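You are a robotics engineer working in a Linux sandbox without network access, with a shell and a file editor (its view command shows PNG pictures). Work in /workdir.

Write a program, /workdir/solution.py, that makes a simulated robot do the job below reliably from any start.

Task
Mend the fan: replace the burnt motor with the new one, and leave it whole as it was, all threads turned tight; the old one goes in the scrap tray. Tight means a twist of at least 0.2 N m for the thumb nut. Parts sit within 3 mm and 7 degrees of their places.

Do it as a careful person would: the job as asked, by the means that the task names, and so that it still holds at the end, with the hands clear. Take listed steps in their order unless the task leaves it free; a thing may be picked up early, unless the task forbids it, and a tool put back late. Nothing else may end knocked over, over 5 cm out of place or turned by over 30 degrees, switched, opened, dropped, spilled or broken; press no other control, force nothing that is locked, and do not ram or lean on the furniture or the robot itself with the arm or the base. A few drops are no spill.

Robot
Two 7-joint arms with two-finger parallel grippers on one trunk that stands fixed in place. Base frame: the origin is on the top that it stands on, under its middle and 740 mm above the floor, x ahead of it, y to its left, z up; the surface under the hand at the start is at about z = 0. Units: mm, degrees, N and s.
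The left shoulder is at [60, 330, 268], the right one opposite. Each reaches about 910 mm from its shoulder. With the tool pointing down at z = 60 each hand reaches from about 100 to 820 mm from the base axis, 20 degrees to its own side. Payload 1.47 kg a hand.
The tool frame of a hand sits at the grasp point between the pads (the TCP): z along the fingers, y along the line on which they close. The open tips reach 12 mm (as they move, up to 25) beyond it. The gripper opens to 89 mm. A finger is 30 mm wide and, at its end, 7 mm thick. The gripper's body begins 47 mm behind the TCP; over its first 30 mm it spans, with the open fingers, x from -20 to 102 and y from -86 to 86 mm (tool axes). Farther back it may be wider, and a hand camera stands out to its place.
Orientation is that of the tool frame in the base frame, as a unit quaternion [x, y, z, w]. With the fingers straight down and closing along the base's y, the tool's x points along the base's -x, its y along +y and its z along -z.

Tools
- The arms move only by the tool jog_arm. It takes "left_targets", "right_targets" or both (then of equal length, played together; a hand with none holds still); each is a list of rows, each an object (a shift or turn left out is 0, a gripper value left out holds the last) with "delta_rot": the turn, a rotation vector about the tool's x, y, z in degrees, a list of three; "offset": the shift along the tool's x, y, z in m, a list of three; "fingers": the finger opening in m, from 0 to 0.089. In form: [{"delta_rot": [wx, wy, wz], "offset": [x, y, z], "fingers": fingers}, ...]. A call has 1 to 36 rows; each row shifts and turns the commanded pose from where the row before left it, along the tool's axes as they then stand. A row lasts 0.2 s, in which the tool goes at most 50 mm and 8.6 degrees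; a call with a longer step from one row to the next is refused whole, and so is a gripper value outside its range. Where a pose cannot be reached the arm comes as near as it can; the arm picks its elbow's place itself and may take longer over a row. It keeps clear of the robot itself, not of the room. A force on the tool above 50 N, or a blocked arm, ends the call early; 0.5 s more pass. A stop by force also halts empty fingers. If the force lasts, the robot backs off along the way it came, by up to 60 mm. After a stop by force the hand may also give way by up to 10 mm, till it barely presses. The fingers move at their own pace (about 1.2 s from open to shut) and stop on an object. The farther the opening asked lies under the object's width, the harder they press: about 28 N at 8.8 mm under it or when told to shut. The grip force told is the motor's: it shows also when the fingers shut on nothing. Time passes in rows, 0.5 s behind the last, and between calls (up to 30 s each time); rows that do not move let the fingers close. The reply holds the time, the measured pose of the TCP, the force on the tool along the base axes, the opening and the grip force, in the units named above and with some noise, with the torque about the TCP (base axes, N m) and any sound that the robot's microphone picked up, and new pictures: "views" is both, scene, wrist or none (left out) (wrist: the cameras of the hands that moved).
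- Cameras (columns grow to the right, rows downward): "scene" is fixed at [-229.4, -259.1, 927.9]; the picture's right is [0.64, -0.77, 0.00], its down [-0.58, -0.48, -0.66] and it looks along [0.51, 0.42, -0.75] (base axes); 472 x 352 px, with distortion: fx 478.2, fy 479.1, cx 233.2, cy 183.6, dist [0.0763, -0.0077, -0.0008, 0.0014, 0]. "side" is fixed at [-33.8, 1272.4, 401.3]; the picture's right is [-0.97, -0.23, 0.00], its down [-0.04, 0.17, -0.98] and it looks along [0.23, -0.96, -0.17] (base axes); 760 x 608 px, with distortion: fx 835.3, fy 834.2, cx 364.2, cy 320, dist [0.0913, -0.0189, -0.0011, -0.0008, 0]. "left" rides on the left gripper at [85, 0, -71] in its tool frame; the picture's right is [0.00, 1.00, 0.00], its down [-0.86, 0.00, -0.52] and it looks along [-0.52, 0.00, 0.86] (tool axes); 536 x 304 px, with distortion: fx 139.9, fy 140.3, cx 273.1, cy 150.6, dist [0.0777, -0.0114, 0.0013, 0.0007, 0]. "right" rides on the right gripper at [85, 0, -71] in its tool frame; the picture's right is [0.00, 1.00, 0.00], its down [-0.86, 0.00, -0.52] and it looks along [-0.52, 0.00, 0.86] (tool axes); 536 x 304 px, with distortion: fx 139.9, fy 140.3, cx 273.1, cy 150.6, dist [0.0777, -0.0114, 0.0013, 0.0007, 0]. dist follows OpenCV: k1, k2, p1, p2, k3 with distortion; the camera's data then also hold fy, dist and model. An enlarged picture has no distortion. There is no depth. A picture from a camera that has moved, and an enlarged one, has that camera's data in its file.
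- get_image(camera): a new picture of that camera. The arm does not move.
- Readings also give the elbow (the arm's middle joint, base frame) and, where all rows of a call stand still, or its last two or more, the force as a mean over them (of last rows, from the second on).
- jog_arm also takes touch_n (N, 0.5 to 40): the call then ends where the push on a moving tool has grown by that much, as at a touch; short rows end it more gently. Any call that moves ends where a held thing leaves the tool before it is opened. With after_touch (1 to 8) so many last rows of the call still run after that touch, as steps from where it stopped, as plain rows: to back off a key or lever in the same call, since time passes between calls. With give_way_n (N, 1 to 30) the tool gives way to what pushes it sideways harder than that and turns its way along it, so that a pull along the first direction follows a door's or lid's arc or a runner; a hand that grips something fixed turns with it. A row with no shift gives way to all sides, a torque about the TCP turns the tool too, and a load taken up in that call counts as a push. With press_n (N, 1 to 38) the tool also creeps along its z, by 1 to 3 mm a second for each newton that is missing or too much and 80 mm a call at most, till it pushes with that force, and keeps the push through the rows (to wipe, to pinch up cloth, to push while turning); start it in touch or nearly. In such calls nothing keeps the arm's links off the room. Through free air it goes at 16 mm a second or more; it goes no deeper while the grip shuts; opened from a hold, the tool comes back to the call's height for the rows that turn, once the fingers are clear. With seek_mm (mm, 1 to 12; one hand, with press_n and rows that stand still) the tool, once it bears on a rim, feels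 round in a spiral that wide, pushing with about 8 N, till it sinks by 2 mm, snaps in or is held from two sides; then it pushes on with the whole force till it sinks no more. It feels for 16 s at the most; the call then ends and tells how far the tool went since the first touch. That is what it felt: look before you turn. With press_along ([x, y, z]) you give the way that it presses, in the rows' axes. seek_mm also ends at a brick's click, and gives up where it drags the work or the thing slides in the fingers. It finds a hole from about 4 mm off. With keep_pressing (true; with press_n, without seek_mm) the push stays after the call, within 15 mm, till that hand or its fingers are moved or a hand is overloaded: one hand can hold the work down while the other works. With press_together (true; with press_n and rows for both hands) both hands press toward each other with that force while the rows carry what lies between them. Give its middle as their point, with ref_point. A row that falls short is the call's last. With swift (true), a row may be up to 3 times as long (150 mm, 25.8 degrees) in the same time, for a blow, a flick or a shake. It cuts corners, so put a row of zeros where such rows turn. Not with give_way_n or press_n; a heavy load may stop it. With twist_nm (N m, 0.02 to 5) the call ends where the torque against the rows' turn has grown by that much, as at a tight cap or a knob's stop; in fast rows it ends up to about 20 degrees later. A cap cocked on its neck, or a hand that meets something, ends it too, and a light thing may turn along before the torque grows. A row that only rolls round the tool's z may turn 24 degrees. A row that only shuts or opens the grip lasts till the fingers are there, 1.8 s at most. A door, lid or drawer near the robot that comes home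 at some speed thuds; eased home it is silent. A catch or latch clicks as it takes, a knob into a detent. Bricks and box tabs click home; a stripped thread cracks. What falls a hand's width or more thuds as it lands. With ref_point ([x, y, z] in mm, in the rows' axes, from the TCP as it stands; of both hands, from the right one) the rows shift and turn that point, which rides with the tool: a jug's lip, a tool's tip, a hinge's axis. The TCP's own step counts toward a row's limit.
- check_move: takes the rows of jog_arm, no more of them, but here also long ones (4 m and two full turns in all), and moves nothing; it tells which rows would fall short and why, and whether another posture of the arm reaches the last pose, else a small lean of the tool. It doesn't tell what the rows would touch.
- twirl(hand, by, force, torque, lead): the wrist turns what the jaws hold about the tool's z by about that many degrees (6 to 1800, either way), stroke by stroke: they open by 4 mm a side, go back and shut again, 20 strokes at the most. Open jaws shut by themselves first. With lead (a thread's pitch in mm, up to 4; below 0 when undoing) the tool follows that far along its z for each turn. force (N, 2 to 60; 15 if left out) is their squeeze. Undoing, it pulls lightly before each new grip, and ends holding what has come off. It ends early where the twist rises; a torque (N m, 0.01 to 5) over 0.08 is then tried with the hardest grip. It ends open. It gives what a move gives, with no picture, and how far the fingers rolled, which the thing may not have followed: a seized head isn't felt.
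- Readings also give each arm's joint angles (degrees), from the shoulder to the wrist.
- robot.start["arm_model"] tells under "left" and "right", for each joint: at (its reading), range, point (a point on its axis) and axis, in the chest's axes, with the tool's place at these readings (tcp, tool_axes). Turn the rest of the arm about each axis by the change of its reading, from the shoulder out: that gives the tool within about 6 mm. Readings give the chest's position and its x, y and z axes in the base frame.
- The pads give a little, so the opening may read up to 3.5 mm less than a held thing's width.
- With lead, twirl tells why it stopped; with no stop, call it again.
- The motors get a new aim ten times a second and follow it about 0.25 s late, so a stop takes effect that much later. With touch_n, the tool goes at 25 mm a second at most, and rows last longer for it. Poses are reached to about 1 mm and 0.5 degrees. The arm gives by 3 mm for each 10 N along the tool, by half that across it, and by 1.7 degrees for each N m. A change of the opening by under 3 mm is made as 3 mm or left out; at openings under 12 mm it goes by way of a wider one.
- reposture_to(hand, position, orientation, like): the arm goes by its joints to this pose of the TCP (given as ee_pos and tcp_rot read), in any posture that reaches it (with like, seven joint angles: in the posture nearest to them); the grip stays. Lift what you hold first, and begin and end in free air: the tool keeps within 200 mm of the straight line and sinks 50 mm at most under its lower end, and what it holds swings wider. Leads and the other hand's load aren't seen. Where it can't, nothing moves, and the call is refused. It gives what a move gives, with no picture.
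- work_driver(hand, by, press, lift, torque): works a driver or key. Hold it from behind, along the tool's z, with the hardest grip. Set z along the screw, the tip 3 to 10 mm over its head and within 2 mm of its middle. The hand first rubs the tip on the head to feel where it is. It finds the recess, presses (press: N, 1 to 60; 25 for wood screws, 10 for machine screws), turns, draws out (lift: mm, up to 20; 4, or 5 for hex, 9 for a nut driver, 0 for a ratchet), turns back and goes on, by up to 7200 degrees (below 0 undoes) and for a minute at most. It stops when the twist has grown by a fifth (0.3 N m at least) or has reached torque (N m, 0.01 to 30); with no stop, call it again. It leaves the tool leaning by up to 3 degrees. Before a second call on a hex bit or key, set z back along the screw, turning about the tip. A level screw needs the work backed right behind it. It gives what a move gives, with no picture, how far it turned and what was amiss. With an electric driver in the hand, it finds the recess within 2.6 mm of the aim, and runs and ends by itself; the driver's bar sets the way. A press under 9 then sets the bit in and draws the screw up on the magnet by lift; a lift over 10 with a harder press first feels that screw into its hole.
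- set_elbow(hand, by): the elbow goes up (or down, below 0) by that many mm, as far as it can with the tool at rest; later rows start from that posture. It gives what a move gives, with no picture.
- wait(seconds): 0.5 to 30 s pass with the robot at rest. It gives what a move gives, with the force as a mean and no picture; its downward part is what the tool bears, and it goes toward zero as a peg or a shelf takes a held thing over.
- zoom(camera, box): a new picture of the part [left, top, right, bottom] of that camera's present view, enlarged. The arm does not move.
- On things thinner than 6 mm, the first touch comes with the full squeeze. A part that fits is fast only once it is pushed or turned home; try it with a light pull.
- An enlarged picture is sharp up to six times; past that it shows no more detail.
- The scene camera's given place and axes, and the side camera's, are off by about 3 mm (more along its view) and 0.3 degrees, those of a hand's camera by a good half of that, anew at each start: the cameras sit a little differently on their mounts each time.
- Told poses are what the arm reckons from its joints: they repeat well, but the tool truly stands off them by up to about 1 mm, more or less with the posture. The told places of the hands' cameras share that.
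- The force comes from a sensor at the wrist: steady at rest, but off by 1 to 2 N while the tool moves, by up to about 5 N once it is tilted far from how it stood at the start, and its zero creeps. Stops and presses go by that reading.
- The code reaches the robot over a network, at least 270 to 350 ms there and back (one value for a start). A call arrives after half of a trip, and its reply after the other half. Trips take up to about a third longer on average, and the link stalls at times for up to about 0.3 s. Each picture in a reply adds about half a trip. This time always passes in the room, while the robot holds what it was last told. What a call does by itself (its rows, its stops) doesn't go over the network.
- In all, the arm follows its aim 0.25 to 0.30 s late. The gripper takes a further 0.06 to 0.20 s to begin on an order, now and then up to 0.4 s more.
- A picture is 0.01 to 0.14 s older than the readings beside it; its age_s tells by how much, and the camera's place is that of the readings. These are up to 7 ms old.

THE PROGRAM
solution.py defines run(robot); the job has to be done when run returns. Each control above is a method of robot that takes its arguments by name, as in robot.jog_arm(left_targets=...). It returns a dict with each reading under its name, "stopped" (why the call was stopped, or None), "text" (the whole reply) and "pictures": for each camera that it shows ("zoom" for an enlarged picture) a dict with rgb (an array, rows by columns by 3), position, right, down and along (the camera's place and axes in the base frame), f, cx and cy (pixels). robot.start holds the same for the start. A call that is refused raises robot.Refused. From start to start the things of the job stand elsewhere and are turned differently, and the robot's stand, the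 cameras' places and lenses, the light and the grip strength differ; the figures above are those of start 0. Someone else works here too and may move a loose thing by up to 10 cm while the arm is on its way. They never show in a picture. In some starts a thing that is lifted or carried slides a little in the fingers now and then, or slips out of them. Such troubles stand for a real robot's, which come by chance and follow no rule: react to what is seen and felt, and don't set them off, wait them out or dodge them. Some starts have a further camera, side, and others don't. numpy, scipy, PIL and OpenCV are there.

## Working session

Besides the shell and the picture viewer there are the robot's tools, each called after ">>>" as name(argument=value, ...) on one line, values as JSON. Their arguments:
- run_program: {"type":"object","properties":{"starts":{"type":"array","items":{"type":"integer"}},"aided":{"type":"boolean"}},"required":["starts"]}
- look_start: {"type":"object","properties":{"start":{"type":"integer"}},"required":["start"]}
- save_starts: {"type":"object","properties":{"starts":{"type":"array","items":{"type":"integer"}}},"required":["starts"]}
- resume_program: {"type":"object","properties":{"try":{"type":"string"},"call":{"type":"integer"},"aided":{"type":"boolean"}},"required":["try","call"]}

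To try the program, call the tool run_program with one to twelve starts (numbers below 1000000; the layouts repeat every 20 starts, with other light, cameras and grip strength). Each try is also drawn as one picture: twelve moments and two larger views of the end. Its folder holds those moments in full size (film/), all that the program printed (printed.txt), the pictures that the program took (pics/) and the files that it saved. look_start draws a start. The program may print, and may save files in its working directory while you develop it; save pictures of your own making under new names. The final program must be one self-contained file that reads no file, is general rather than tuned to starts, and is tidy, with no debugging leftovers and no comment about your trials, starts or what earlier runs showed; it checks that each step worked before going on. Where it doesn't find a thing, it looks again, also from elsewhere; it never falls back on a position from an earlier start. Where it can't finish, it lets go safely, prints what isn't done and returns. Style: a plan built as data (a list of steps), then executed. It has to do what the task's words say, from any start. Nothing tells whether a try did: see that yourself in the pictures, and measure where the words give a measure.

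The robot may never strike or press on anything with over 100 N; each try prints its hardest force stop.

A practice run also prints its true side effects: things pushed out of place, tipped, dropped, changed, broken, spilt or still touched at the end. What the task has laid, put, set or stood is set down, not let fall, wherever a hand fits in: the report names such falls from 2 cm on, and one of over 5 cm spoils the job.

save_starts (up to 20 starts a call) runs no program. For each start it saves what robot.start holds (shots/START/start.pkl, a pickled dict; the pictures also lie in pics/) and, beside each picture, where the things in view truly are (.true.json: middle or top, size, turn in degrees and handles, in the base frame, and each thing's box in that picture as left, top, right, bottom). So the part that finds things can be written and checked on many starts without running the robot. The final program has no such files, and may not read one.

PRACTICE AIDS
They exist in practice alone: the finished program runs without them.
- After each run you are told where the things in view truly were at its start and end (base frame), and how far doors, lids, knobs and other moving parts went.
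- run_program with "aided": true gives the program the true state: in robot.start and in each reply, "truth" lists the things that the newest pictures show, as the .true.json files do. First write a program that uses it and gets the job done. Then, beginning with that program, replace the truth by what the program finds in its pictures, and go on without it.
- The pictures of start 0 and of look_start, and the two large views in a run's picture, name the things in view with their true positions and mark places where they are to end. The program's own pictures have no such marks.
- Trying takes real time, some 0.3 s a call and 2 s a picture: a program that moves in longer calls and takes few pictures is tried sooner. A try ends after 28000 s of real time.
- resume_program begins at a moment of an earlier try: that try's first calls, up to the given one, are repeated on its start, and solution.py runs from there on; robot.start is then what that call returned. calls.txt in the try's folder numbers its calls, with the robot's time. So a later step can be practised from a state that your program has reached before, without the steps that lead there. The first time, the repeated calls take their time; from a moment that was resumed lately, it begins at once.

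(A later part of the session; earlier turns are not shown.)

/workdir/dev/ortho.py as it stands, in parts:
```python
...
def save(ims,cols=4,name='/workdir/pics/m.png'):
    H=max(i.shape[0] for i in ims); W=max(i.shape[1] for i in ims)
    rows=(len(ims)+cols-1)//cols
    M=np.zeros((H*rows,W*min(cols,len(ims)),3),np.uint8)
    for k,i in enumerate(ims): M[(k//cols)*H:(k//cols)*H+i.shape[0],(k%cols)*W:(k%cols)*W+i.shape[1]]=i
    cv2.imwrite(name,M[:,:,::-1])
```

>>> run_program(starts=[220,221,222,223,224,225,226,227,228,231,234,239])

```text
start 220: the program ran to its end; ended at 1503 s after 729 calls; force stops 0; side effects: none; picture: runs/043_start220/film.png
truly, at the start (base frame, mm): new motor middle [321.0, 282.0, 41.0], turned -164.0 degrees; motor bridge middle [180.0, 110.0, 46.0], turned -90.0 degrees; fan wheel middle [181.0, 109.0, 86.0], turned -90.0 degrees; thumb nut middle [180.0, 164.0, 60.0], turned -90.0 degrees; thumb nut middle [180.0, 56.0, 60.0], turned -90.0 degrees; fan guard middle [180.0, 110.0, 112.0], turned -90.0 degrees; burnt motor middle [194.0, 110.0, 47.0], turned -90.0 degrees; scrap top [240.0, -250.0, 4.0], turned -90.0 degrees; leaflet middle [503.0, 170.0, 133.0], turned -97.0 degrees; fan frame middle [180.0, 110.0, 53.0], turned -90.0 degrees; scrap tray middle [240.0, -250.0, 18.0], turned -90.0 degrees
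truly, at the end (base frame, mm): new motor middle [190.0, 113.0, 47.0], turned -90.0 degrees; grommet middle [177.0, 114.0, 45.0], turned -91.0 degrees; motor bridge middle [176.0, 114.0, 46.0], turned -90.0 degrees; fan wheel middle [177.0, 112.0, 86.0], turned -90.0 degrees; thumb nut middle [176.0, 167.0, 60.0], turned 61.0 degrees; thumb nut middle [176.0, 59.0, 60.0], turned -124.0 degrees; fan guard middle [176.0, 113.0, 112.0], turned -90.0 degrees; burnt motor middle [253.0, -251.0, 45.0], turned -90.0 degrees; scrap top [240.0, -250.0, 4.0], turned -90.0 degrees
Beginning a step again: the fingers missed the bridge
The fan is mended.

start 221: the program ran to its end; ended at 1556 s after 741 calls; force stops 0; side effects: none; picture: runs/043_start221/film.png
truly, at the start (base frame, mm): new motor middle [195.0, 308.0, 41.0], turned -5.0 degrees; grommet middle [180.0, 160.0, 45.0], turned -90.0 degrees; motor bridge middle [180.0, 160.0, 46.0], turned -90.0 degrees; fan wheel middle [181.0, 159.0, 86.0], turned -90.0 degrees; thumb nut middle [180.0, 214.0, 60.0], turned -90.0 degrees; thumb nut middle [180.0, 106.0, 60.0], turned -90.0 degrees; fan guard middle [180.0, 160.0, 112.0], turned -90.0 degrees; burnt motor middle [194.0, 160.0, 47.0], turned -90.0 degrees; scrap top [240.0, -200.0, 4.0], turned -90.0 degrees; leaflet middle [427.0, 118.0, 133.0], turned -102.0 degrees; scrap tray middle [240.0, -200.0, 18.0], turned -90.0 degrees; fan frame middle [180.0, 160.0, 53.0], turned -90.0 degrees
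truly, at the end (base frame, mm): new motor middle [191.0, 162.0, 47.0], turned -90.0 degrees; grommet middle [178.0, 162.0, 45.0], turned -90.0 degrees; motor bridge middle [178.0, 161.0, 46.0], turned -90.0 degrees; fan wheel middle [179.0, 161.0, 86.0], turned -90.0 degrees; thumb nut middle [178.0, 216.0, 60.0], turned 11.0 degrees; thumb nut middle [178.0, 108.0, 60.0], turned 61.0 degrees; fan guard middle [178.0, 162.0, 112.0], turned -90.0 degrees; burnt motor middle [254.0, -200.0, 45.0], turned -90.0 degrees; scrap top [240.0, -200.0, 4.0], turned -90.0 degrees
The fan is mended.

start 222: the program ran to its end; ended at 1585 s after 716 calls; force stops 0; side effects: none; picture: runs/043_start222/film.png
truly, at the start (base frame, mm): new motor middle [26.0, 137.0, 41.0], turned 157.0 degrees; motor bridge middle [180.0, 10.0, 46.0], turned -90.0 degrees; fan wheel middle [181.0, 9.0, 86.0], turned -90.0 degrees; thumb nut middle [180.0, 64.0, 60.0], turned -90.0 degrees; thumb nut middle [180.0, -44.0, 60.0], turned -90.0 degrees; fan guard middle [180.0, 10.0, 112.0], turned -90.0 degrees; burnt motor middle [194.0, 10.0, 47.0], turned -90.0 degrees; scrap top [240.0, -350.0, 4.0], turned -90.0 degrees; leaflet middle [394.0, 52.0, 133.0], turned -92.0 degrees; scrap tray middle [240.0, -350.0, 18.0], turned -90.0 degrees; fan frame middle [180.0, 10.0, 53.0], turned -90.0 degrees
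truly, at the end (base frame, mm): new motor middle [193.0, 11.0, 47.0], turned -90.0 degrees; grommet middle [180.0, 11.0, 45.0], turned -90.0 degrees; motor bridge middle [179.0, 10.0, 46.0], turned -90.0 degrees; fan wheel middle [180.0, 9.0, 86.0], turned -90.0 degrees; thumb nut middle [180.0, 65.0, 60.0], turned 75.0 degrees; thumb nut middle [180.0, -43.0, 60.0], turned 180.0 degrees; fan guard middle [180.0, 11.0, 112.0], turned -90.0 degrees; burnt motor middle [224.0, -341.0, 45.0], turned -45.0 degrees; scrap top [240.0, -350.0, 4.0], turned -90.0 degrees
The fan is mended.

start 223: the program ran to its end; ended at 1629 s after 752 calls; force stops 0; side effects: none; picture: runs/043_start223/film.png
truly, at the start (base frame, mm): new motor middle [230.0, 105.0, 41.0], turned 0.0 degrees; motor bridge middle [180.0, -40.0, 46.0], turned -90.0 degrees; fan wheel middle [181.0, -41.0, 86.0], turned -90.0 degrees; thumb nut middle [180.0, 14.0, 60.0], turned -90.0 degrees; thumb nut middle [180.0, -94.0, 60.0], turned -90.0 degrees; fan guard middle [180.0, -40.0, 112.0], turned -90.0 degrees; burnt motor middle [194.0, -40.0, 47.0], turned -90.0 degrees; scrap top [240.0, -400.0, 4.0], turned -90.0 degrees; leaflet middle [481.0, -110.0, 133.0], turned -89.0 degrees; scrap tray middle [240.0, -400.0, 18.0], turned -90.0 degrees; fan frame middle [180.0, -40.0, 53.0], turned -90.0 degrees
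truly, at the end (base frame, mm): new motor middle [195.0, -39.0, 47.0], turned -90.0 degrees; grommet middle [181.0, -38.0, 45.0], turned -90.0 degrees; motor bridge middle [181.0, -38.0, 46.0], turned -90.0 degrees; fan wheel middle [182.0, -40.0, 86.0], turned -90.0 degrees; thumb nut middle [181.0, 15.0, 60.0], turned 126.0 degrees; thumb nut middle [182.0, -93.0, 60.0], turned 89.0 degrees; fan guard middle [181.0, -39.0, 112.0], turned -90.0 degrees; burnt motor middle [253.0, -400.0, 45.0], turned -90.0 degrees; scrap top [240.0, -400.0, 4.0], turned -90.0 degrees
Beginning a step again: the first nut slipped out of the fingers
The fan is mended.

start 224: the program ran to its end; ended at 1495 s after 701 calls; force stops 0; side effects: none; picture: runs/043_start224/film.png
truly, at the start (base frame, mm): new motor middle [351.0, 236.0, 41.0], turned 178.0 degrees; grommet middle [180.0, 110.0, 45.0], turned -90.0 degrees; motor bridge middle [180.0, 110.0, 46.0], turned -90.0 degrees; fan wheel middle [181.0, 109.0, 86.0], turned -90.0 degrees; thumb nut middle [180.0, 164.0, 60.0], turned -90.0 degrees; thumb nut middle [180.0, 56.0, 60.0], turned -90.0 degrees; fan guard middle [180.0, 110.0, 112.0], turned -90.0 degrees; burnt motor middle [194.0, 110.0, 47.0], turned -90.0 degrees; scrap top [240.0, -250.0, 4.0], turned -90.0 degrees; leaflet middle [511.0, 83.0, 133.0], turned -89.0 degrees; fan frame middle [180.0, 110.0, 53.0], turned -90.0 degrees
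truly, at the end (base frame, mm): new motor middle [190.0, 112.0, 47.0], turned -89.0 degrees; grommet middle [177.0, 113.0, 45.0], turned 62.0 degrees; motor bridge middle [177.0, 112.0, 46.0], turned -90.0 degrees; fan wheel middle [177.0, 111.0, 86.0], turned -89.0 degrees; thumb nut middle [177.0, 166.0, 60.0], turned 125.0 degrees; thumb nut middle [177.0, 58.0, 60.0], turned 123.0 degrees; fan guard middle [177.0, 112.0, 112.0], turned -90.0 degrees; burnt motor middle [253.0, -252.0, 45.0], turned -90.0 degrees; scrap top [240.0, -250.0, 4.0], turned -90.0 degrees
Beginning a step again: the fingers missed the grommet
The fan is mended.

start 225: the program ran to its end; ended at 1552 s after 728 calls; force stops 0; side effects: none; picture: runs/043_start225/film.png
truly, at the start (base frame, mm): new motor middle [189.0, 411.0, 41.0], turned -147.0 degrees; grommet middle [180.0, 160.0, 45.0], turned -90.0 degrees; motor bridge middle [180.0, 160.0, 46.0], turned -90.0 degrees; fan wheel middle [181.0, 159.0, 86.0], turned -90.0 degrees; thumb nut middle [180.0, 214.0, 60.0], turned -90.0 degrees; thumb nut middle [180.0, 106.0, 60.0], turned -90.0 degrees; fan guard middle [180.0, 160.0, 112.0], turned -90.0 degrees; burnt motor middle [194.0, 160.0, 47.0], turned -90.0 degrees; scrap top [240.0, -200.0, 4.0], turned -90.0 degrees; leaflet middle [436.0, 35.0, 133.0], turned -91.0 degrees; fan frame middle [180.0, 160.0, 53.0], turned -90.0 degrees; scrap tray middle [240.0, -200.0, 18.0], turned -90.0 degrees
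truly, at the end (base frame, mm): new motor middle [193.0, 162.0, 47.0], turned -90.0 degrees; grommet middle [179.0, 162.0, 45.0], turned -90.0 degrees; motor bridge middle [179.0, 162.0, 46.0], turned -90.0 degrees; fan wheel middle [180.0, 161.0, 86.0], turned -90.0 degrees; thumb nut middle [179.0, 216.0, 60.0], turned 69.0 degrees; thumb nut middle [179.0, 108.0, 60.0], turned 59.0 degrees; fan guard middle [179.0, 162.0, 112.0], turned -90.0 degrees; burnt motor middle [229.0, -190.0, 45.0], turned -45.0 degrees; scrap top [240.0, -200.0, 4.0], turned -90.0 degrees
The fan is mended.

start 226: the program ran to its end; ended at 1515 s after 716 calls; force stops 0; side effects: none; picture: runs/043_start226/film.png
truly, at the start (base frame, mm): new motor middle [176.0, 150.0, 41.0], turned -78.0 degrees; grommet middle [180.0, -40.0, 45.0], turned -90.0 degrees; motor bridge middle [180.0, -40.0, 46.0], turned -90.0 degrees; fan wheel middle [181.0, -41.0, 86.0], turned -90.0 degrees; thumb nut middle [180.0, 14.0, 60.0], turned -90.0 degrees; thumb nut middle [180.0, -94.0, 60.0], turned -90.0 degrees; fan guard middle [180.0, -40.0, 112.0], turned -90.0 degrees; burnt motor middle [193.0, -40.0, 47.0], turned -90.0 degrees; scrap top [240.0, -400.0, 4.0], turned -90.0 degrees; leaflet middle [510.0, -62.0, 133.0], turned -86.0 degrees; scrap tray middle [240.0, -400.0, 18.0], turned -90.0 degrees; fan frame middle [180.0, -40.0, 53.0], turned -90.0 degrees
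truly, at the end (base frame, mm): new motor middle [191.0, -41.0, 47.0], turned -90.0 degrees; grommet middle [177.0, -40.0, 45.0], turned -90.0 degrees; motor bridge middle [178.0, -41.0, 46.0], turned -90.0 degrees; fan wheel middle [178.0, -42.0, 86.0], turned -90.0 degrees; thumb nut middle [178.0, 14.0, 60.0], turned 75.0 degrees; thumb nut middle [178.0, -94.0, 60.0], turned 60.0 degrees; fan guard middle [178.0, -40.0, 112.0], turned -90.0 degrees; burnt motor middle [255.0, -400.0, 45.0], turned -90.0 degrees; scrap top [240.0, -400.0, 4.0], turned -90.0 degrees
The fan is mended.

start 227: the program ran to its end; ended at 1573 s after 712 calls; force stops 0; side effects: none; picture: runs/043_start227/film.png
truly, at the start (base frame, mm): new motor middle [270.0, 242.0, 41.0], turned 0.0 degrees; motor bridge middle [180.0, 60.0, 46.0], turned -90.0 degrees; fan wheel middle [181.0, 59.0, 86.0], turned -90.0 degrees; thumb nut middle [180.0, 114.0, 60.0], turned -90.0 degrees; thumb nut middle [180.0, 6.0, 60.0], turned -90.0 degrees; fan guard middle [180.0, 60.0, 112.0], turned -90.0 degrees; burnt motor middle [194.0, 60.0, 47.0], turned -90.0 degrees; scrap top [240.0, -300.0, 4.0], turned -90.0 degrees; leaflet middle [474.0, 20.0, 133.0], turned -80.0 degrees; fan frame middle [180.0, 60.0, 53.0], turned -90.0 degrees; scrap tray middle [240.0, -300.0, 18.0], turned -90.0 degrees
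truly, at the end (base frame, mm): new motor middle [194.0, 60.0, 47.0], turned -92.0 degrees; grommet middle [180.0, 60.0, 45.0], turned -91.0 degrees; motor bridge middle [180.0, 59.0, 46.0], turned -90.0 degrees; fan wheel middle [181.0, 60.0, 86.0], turned -90.0 degrees; thumb nut middle [180.0, 114.0, 60.0], turned 71.0 degrees; thumb nut middle [179.0, 6.0, 60.0], turned -122.0 degrees; fan guard middle [180.0, 60.0, 112.0], turned -91.0 degrees; burnt motor middle [253.0, -299.0, 45.0], turned -90.0 degrees; scrap top [240.0, -300.0, 4.0], turned -90.0 degrees
Beginning a step again: the fingers missed the wheel
The fan is mended.

start 228: the program ran to its end; ended at 1526 s after 708 calls; force stops 0; side effects: none; picture: runs/043_start228/film.png
truly, at the start (base frame, mm): new motor middle [228.0, 210.0, 41.0], turned -152.0 degrees; grommet middle [180.0, 10.0, 45.0], turned -90.0 degrees; motor bridge middle [180.0, 10.0, 46.0], turned -90.0 degrees; fan wheel middle [181.0, 9.0, 86.0], turned -90.0 degrees; thumb nut middle [180.0, 64.0, 60.0], turned -90.0 degrees; thumb nut middle [180.0, -44.0, 60.0], turned -90.0 degrees; fan guard middle [180.0, 10.0, 112.0], turned -90.0 degrees; burnt motor middle [194.0, 10.0, 47.0], turned -90.0 degrees; scrap top [240.0, -350.0, 4.0], turned -90.0 degrees; leaflet middle [462.0, 13.0, 133.0], turned -72.0 degrees; scrap tray middle [240.0, -350.0, 18.0], turned -90.0 degrees; fan frame middle [180.0, 10.0, 53.0], turned -90.0 degrees
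truly, at the end (base frame, mm): new motor middle [193.0, 12.0, 47.0], turned -90.0 degrees; grommet middle [179.0, 13.0, 45.0], turned -90.0 degrees; motor bridge middle [179.0, 13.0, 46.0], turned -90.0 degrees; fan wheel middle [180.0, 11.0, 86.0], turned -90.0 degrees; thumb nut middle [179.0, 67.0, 60.0], turned 74.0 degrees; thumb nut middle [179.0, -41.0, 60.0], turned 59.0 degrees; fan guard middle [179.0, 13.0, 112.0], turned -90.0 degrees; burnt motor middle [229.0, -341.0, 45.0], turned -45.0 degrees; scrap top [240.0, -350.0, 4.0], turned -90.0 degrees
Beginning a step again: the new motor is not where it was
The fan is mended.

start 231: the program ran to its end; ended at 1642 s after 759 calls; force stops 0; side effects: none; picture: runs/043_start231/film.png
truly, at the start (base frame, mm): new motor middle [184.0, 297.0, 41.0], turned 63.0 degrees; motor bridge middle [180.0, 60.0, 46.0], turned -90.0 degrees; fan wheel middle [181.0, 59.0, 86.0], turned -90.0 degrees; thumb nut middle [180.0, 114.0, 60.0], turned -90.0 degrees; thumb nut middle [180.0, 6.0, 60.0], turned -90.0 degrees; fan guard middle [180.0, 60.0, 112.0], turned -90.0 degrees; burnt motor middle [194.0, 60.0, 47.0], turned -90.0 degrees; scrap top [240.0, -300.0, 4.0], turned -90.0 degrees; leaflet middle [425.0, 45.0, 133.0], turned -81.0 degrees; fan frame middle [180.0, 60.0, 53.0], turned -90.0 degrees; scrap tray middle [240.0, -300.0, 18.0], turned -90.0 degrees
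truly, at the end (base frame, mm): new motor middle [190.0, 64.0, 47.0], turned -91.0 degrees; motor bridge middle [177.0, 64.0, 46.0], turned -90.0 degrees; fan wheel middle [177.0, 64.0, 86.0], turned -91.0 degrees; thumb nut middle [177.0, 118.0, 60.0], turned 71.0 degrees; thumb nut middle [177.0, 10.0, 60.0], turned 57.0 degrees; fan guard middle [177.0, 64.0, 112.0], turned -90.0 degrees; burnt motor middle [253.0, -299.0, 45.0], turned -90.0 degrees; scrap top [240.0, -300.0, 4.0], turned -90.0 degrees
Beginning a step again: the new motor is not where it was
Beginning a step again: the right hand cannot go down to the new motor
The fan is mended.

start 234: the program ran to its end; ended at 1712 s after 811 calls; force stops 0; side effects: none; picture: runs/043_start234/film.png
truly, at the start (base frame, mm): new motor middle [72.0, 138.0, 41.0], turned -161.0 degrees; motor bridge middle [180.0, -140.0, 46.0], turned -90.0 degrees; fan wheel middle [181.0, -141.0, 86.0], turned -90.0 degrees; thumb nut middle [180.0, -86.0, 60.0], turned -90.0 degrees; thumb nut middle [180.0, -194.0, 60.0], turned -90.0 degrees; fan guard middle [180.0, -140.0, 112.0], turned -90.0 degrees; burnt motor middle [194.0, -140.0, 47.0], turned -90.0 degrees; scrap top [240.0, -500.0, 4.0], turned -90.0 degrees; leaflet middle [435.0, -94.0, 133.0], turned -102.0 degrees; scrap tray middle [240.0, -500.0, 18.0], turned -90.0 degrees; fan frame middle [180.0, -140.0, 53.0], turned -90.0 degrees
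truly, at the end (base frame, mm): new motor middle [193.0, -131.0, 47.0], turned -89.0 degrees; grommet middle [179.0, -131.0, 45.0], turned -88.0 degrees; motor bridge middle [178.0, -130.0, 46.0], turned -88.0 degrees; fan wheel middle [180.0, -132.0, 86.0], turned -88.0 degrees; thumb nut middle [177.0, -77.0, 60.0], turned -147.0 degrees; thumb nut middle [181.0, -185.0, 60.0], turned 70.0 degrees; fan guard middle [179.0, -131.0, 112.0], turned -88.0 degrees; burnt motor middle [252.0, -500.0, 45.0], turned -90.0 degrees; scrap top [240.0, -500.0, 4.0], turned -90.0 degrees; scrap tray middle [240.0, -500.0, 18.0], turned -90.0 degrees
Beginning a step again: the second nut has not taken its thread
The fan is mended.

start 239: the program ran to its end; ended at 1612 s after 791 calls; force stops 0; side effects: none; picture: runs/043_start239/film.png
truly, at the start (base frame, mm): new motor middle [144.0, 159.0, 41.0], turned -75.0 degrees; grommet middle [180.0, -40.0, 45.0], turned -90.0 degrees; motor bridge middle [180.0, -40.0, 46.0], turned -90.0 degrees; fan wheel middle [181.0, -41.0, 86.0], turned -90.0 degrees; thumb nut middle [180.0, 14.0, 60.0], turned -90.0 degrees; thumb nut middle [180.0, -94.0, 60.0], turned -90.0 degrees; fan guard middle [180.0, -40.0, 112.0], turned -90.0 degrees; burnt motor middle [193.0, -40.0, 47.0], turned -90.0 degrees; scrap top [240.0, -400.0, 4.0], turned -90.0 degrees; leaflet middle [398.0, 3.0, 133.0], turned -92.0 degrees; scrap tray middle [240.0, -400.0, 18.0], turned -90.0 degrees; fan frame middle [180.0, -40.0, 53.0], turned -90.0 degrees
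truly, at the end (base frame, mm): new motor middle [194.0, -43.0, 47.0], turned -90.0 degrees; grommet middle [180.0, -43.0, 45.0], turned -90.0 degrees; motor bridge middle [180.0, -43.0, 46.0], turned -89.0 degrees; fan wheel middle [181.0, -44.0, 86.0], turned -89.0 degrees; thumb nut middle [180.0, 11.0, 60.0], turned -169.0 degrees; thumb nut middle [181.0, -97.0, 60.0], turned -79.0 degrees; fan guard middle [180.0, -43.0, 112.0], turned -89.0 degrees; burnt motor middle [241.0, -388.0, 45.0], turned 0.0 degrees; scrap top [240.0, -400.0, 4.0], turned -90.0 degrees
Beginning a step again: the bridge slipped out of the fingers
Beginning a step again: the fingers missed the first nut
The fan is mended.
```

```bash
cd /workdir; cmp solution.py runs/043_start220/solution.py && cmp solution.py runs/042_start110/solution.py && echo same; cat runs/04[23]_*/printed.txt | sed 's/the \(first nut\|second nut\|new motor\|burnt motor\|wheel\|guard\|bridge\|grommet\)/X/' | sort | uniq -c; grep -l slipped runs/04[23]_*/printed.txt | wc -l; python -c "
from PIL import Image, ImageDraw
import glob
W=Image.new('RGB',(1600,229*5))
def put(k,f,t):
    i=Image.open(f).convert('RGB'); i.thumbnail((400,229)); ImageDraw.Draw(i).text((3,3),t,fill='red'); W.paste(i,((k%4)*400,(k//4)*229))
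for k,d in enumerate(sorted(glob.glob('runs/043_*'))):
    put(k,sorted(glob.glob(d+'/pics/*_zoom.png'))[-1],d[-3:])
for r,d in enumerate(('runs/042_start116','runs/043_start231')):
    z=sorted(glob.glob(d+'/pics/*_zoom.png'))
    for c,j in enumerate((-32,-31,-26,-25)): put(12+4*r+c,z[j],d[-3:]+' '+z[j].split('/')[-1][:3])
W.save('/tmp/o.png')"
```

```text
same
      1 Beginning a step again: X has not taken its thread
      3 Beginning a step again: X is not where it was
      7 Beginning a step again: X slipped out of the fingers
      5 Beginning a step again: the fingers missed X
      1 Beginning a step again: the right hand cannot go down to X
     22 The fan is mended.
5
```

View /tmp/o.png

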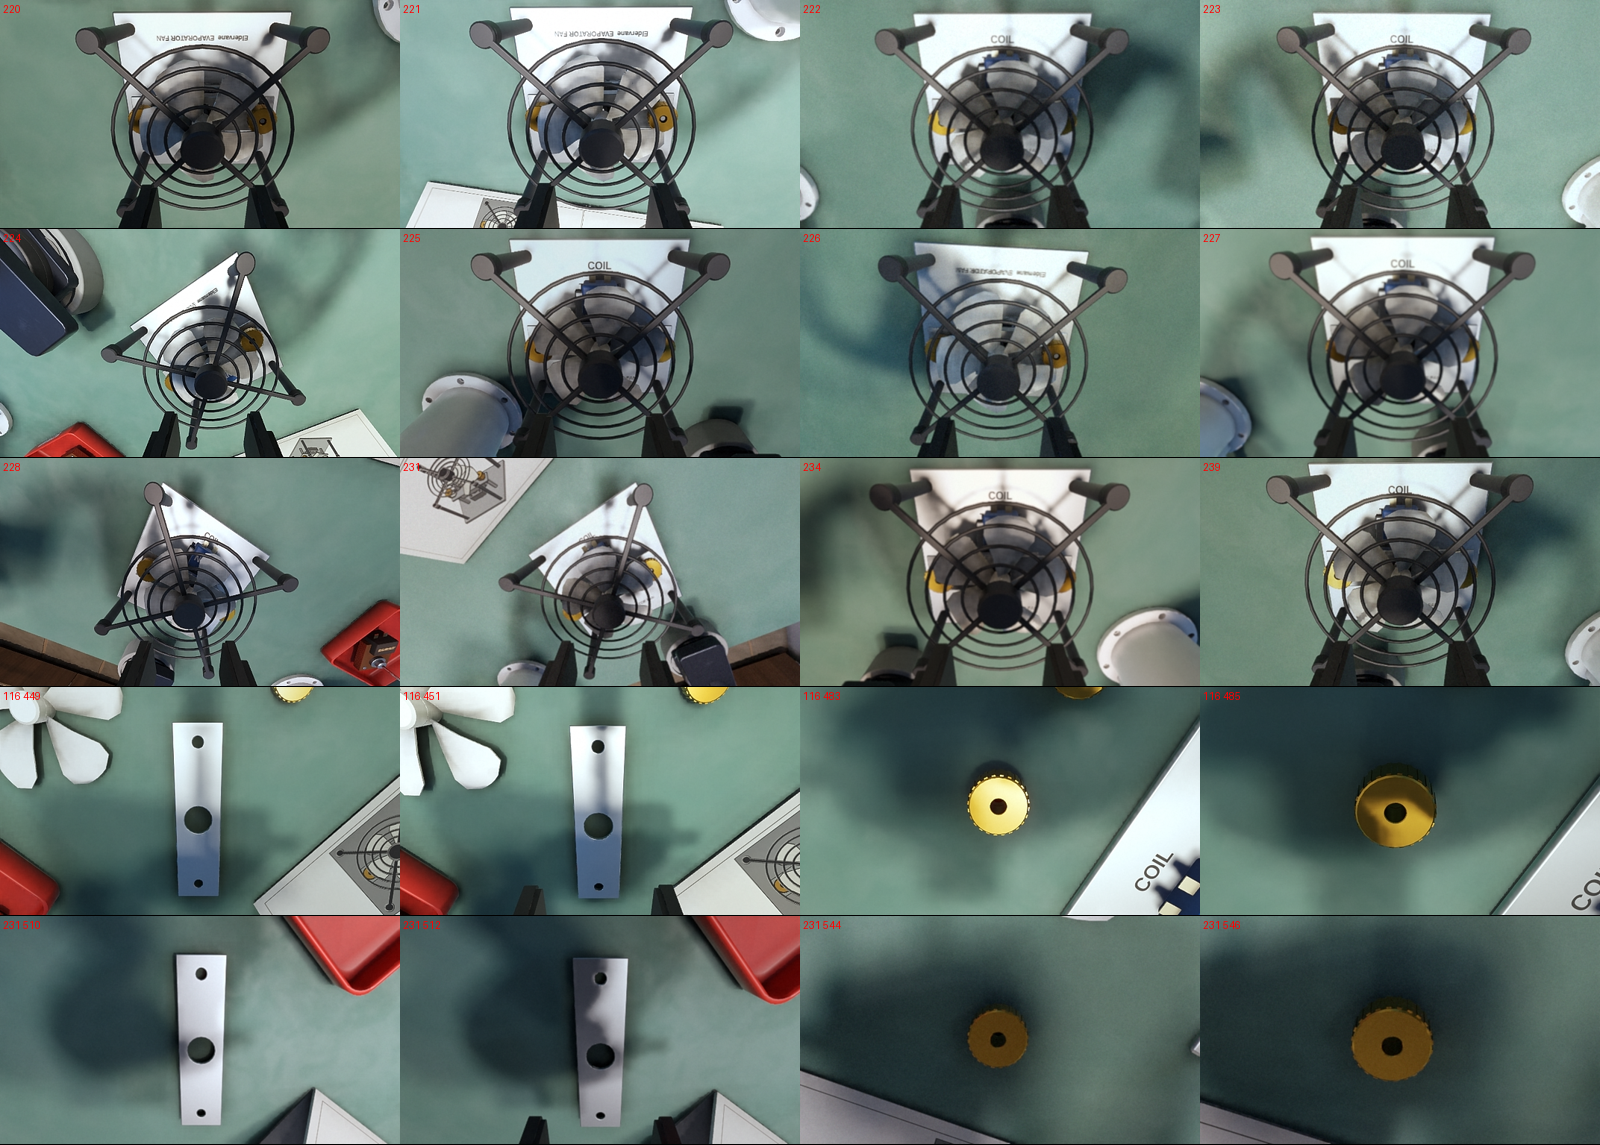

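```bash
cd /workdir; python -c "
from PIL import Image, ImageDraw
import glob
W=Image.new('RGB',(1072,612))
for r,d in enumerate(('runs/042_start116','runs/043_start231')):
    z=sorted(glob.glob(d+'/pics/*_zoom.png'))
    for c,j in enumerate((-33,-27)):
        i=Image.open(z[j]).convert('RGB'); ImageDraw.Draw(i).text((3,3),d[-3:]+' '+z[j].split('/')[-1][:3],fill='red'); W.paste(i,(c*536,r*306))
W.save('/tmp/o.png')"
```

```text
(no output)
```

View /tmp/o.png

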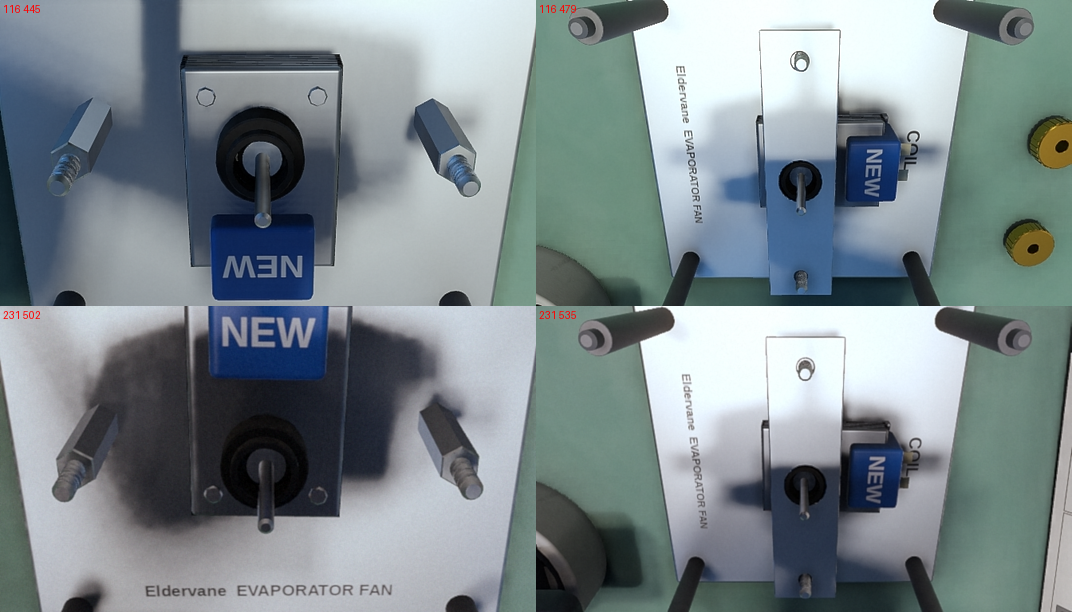

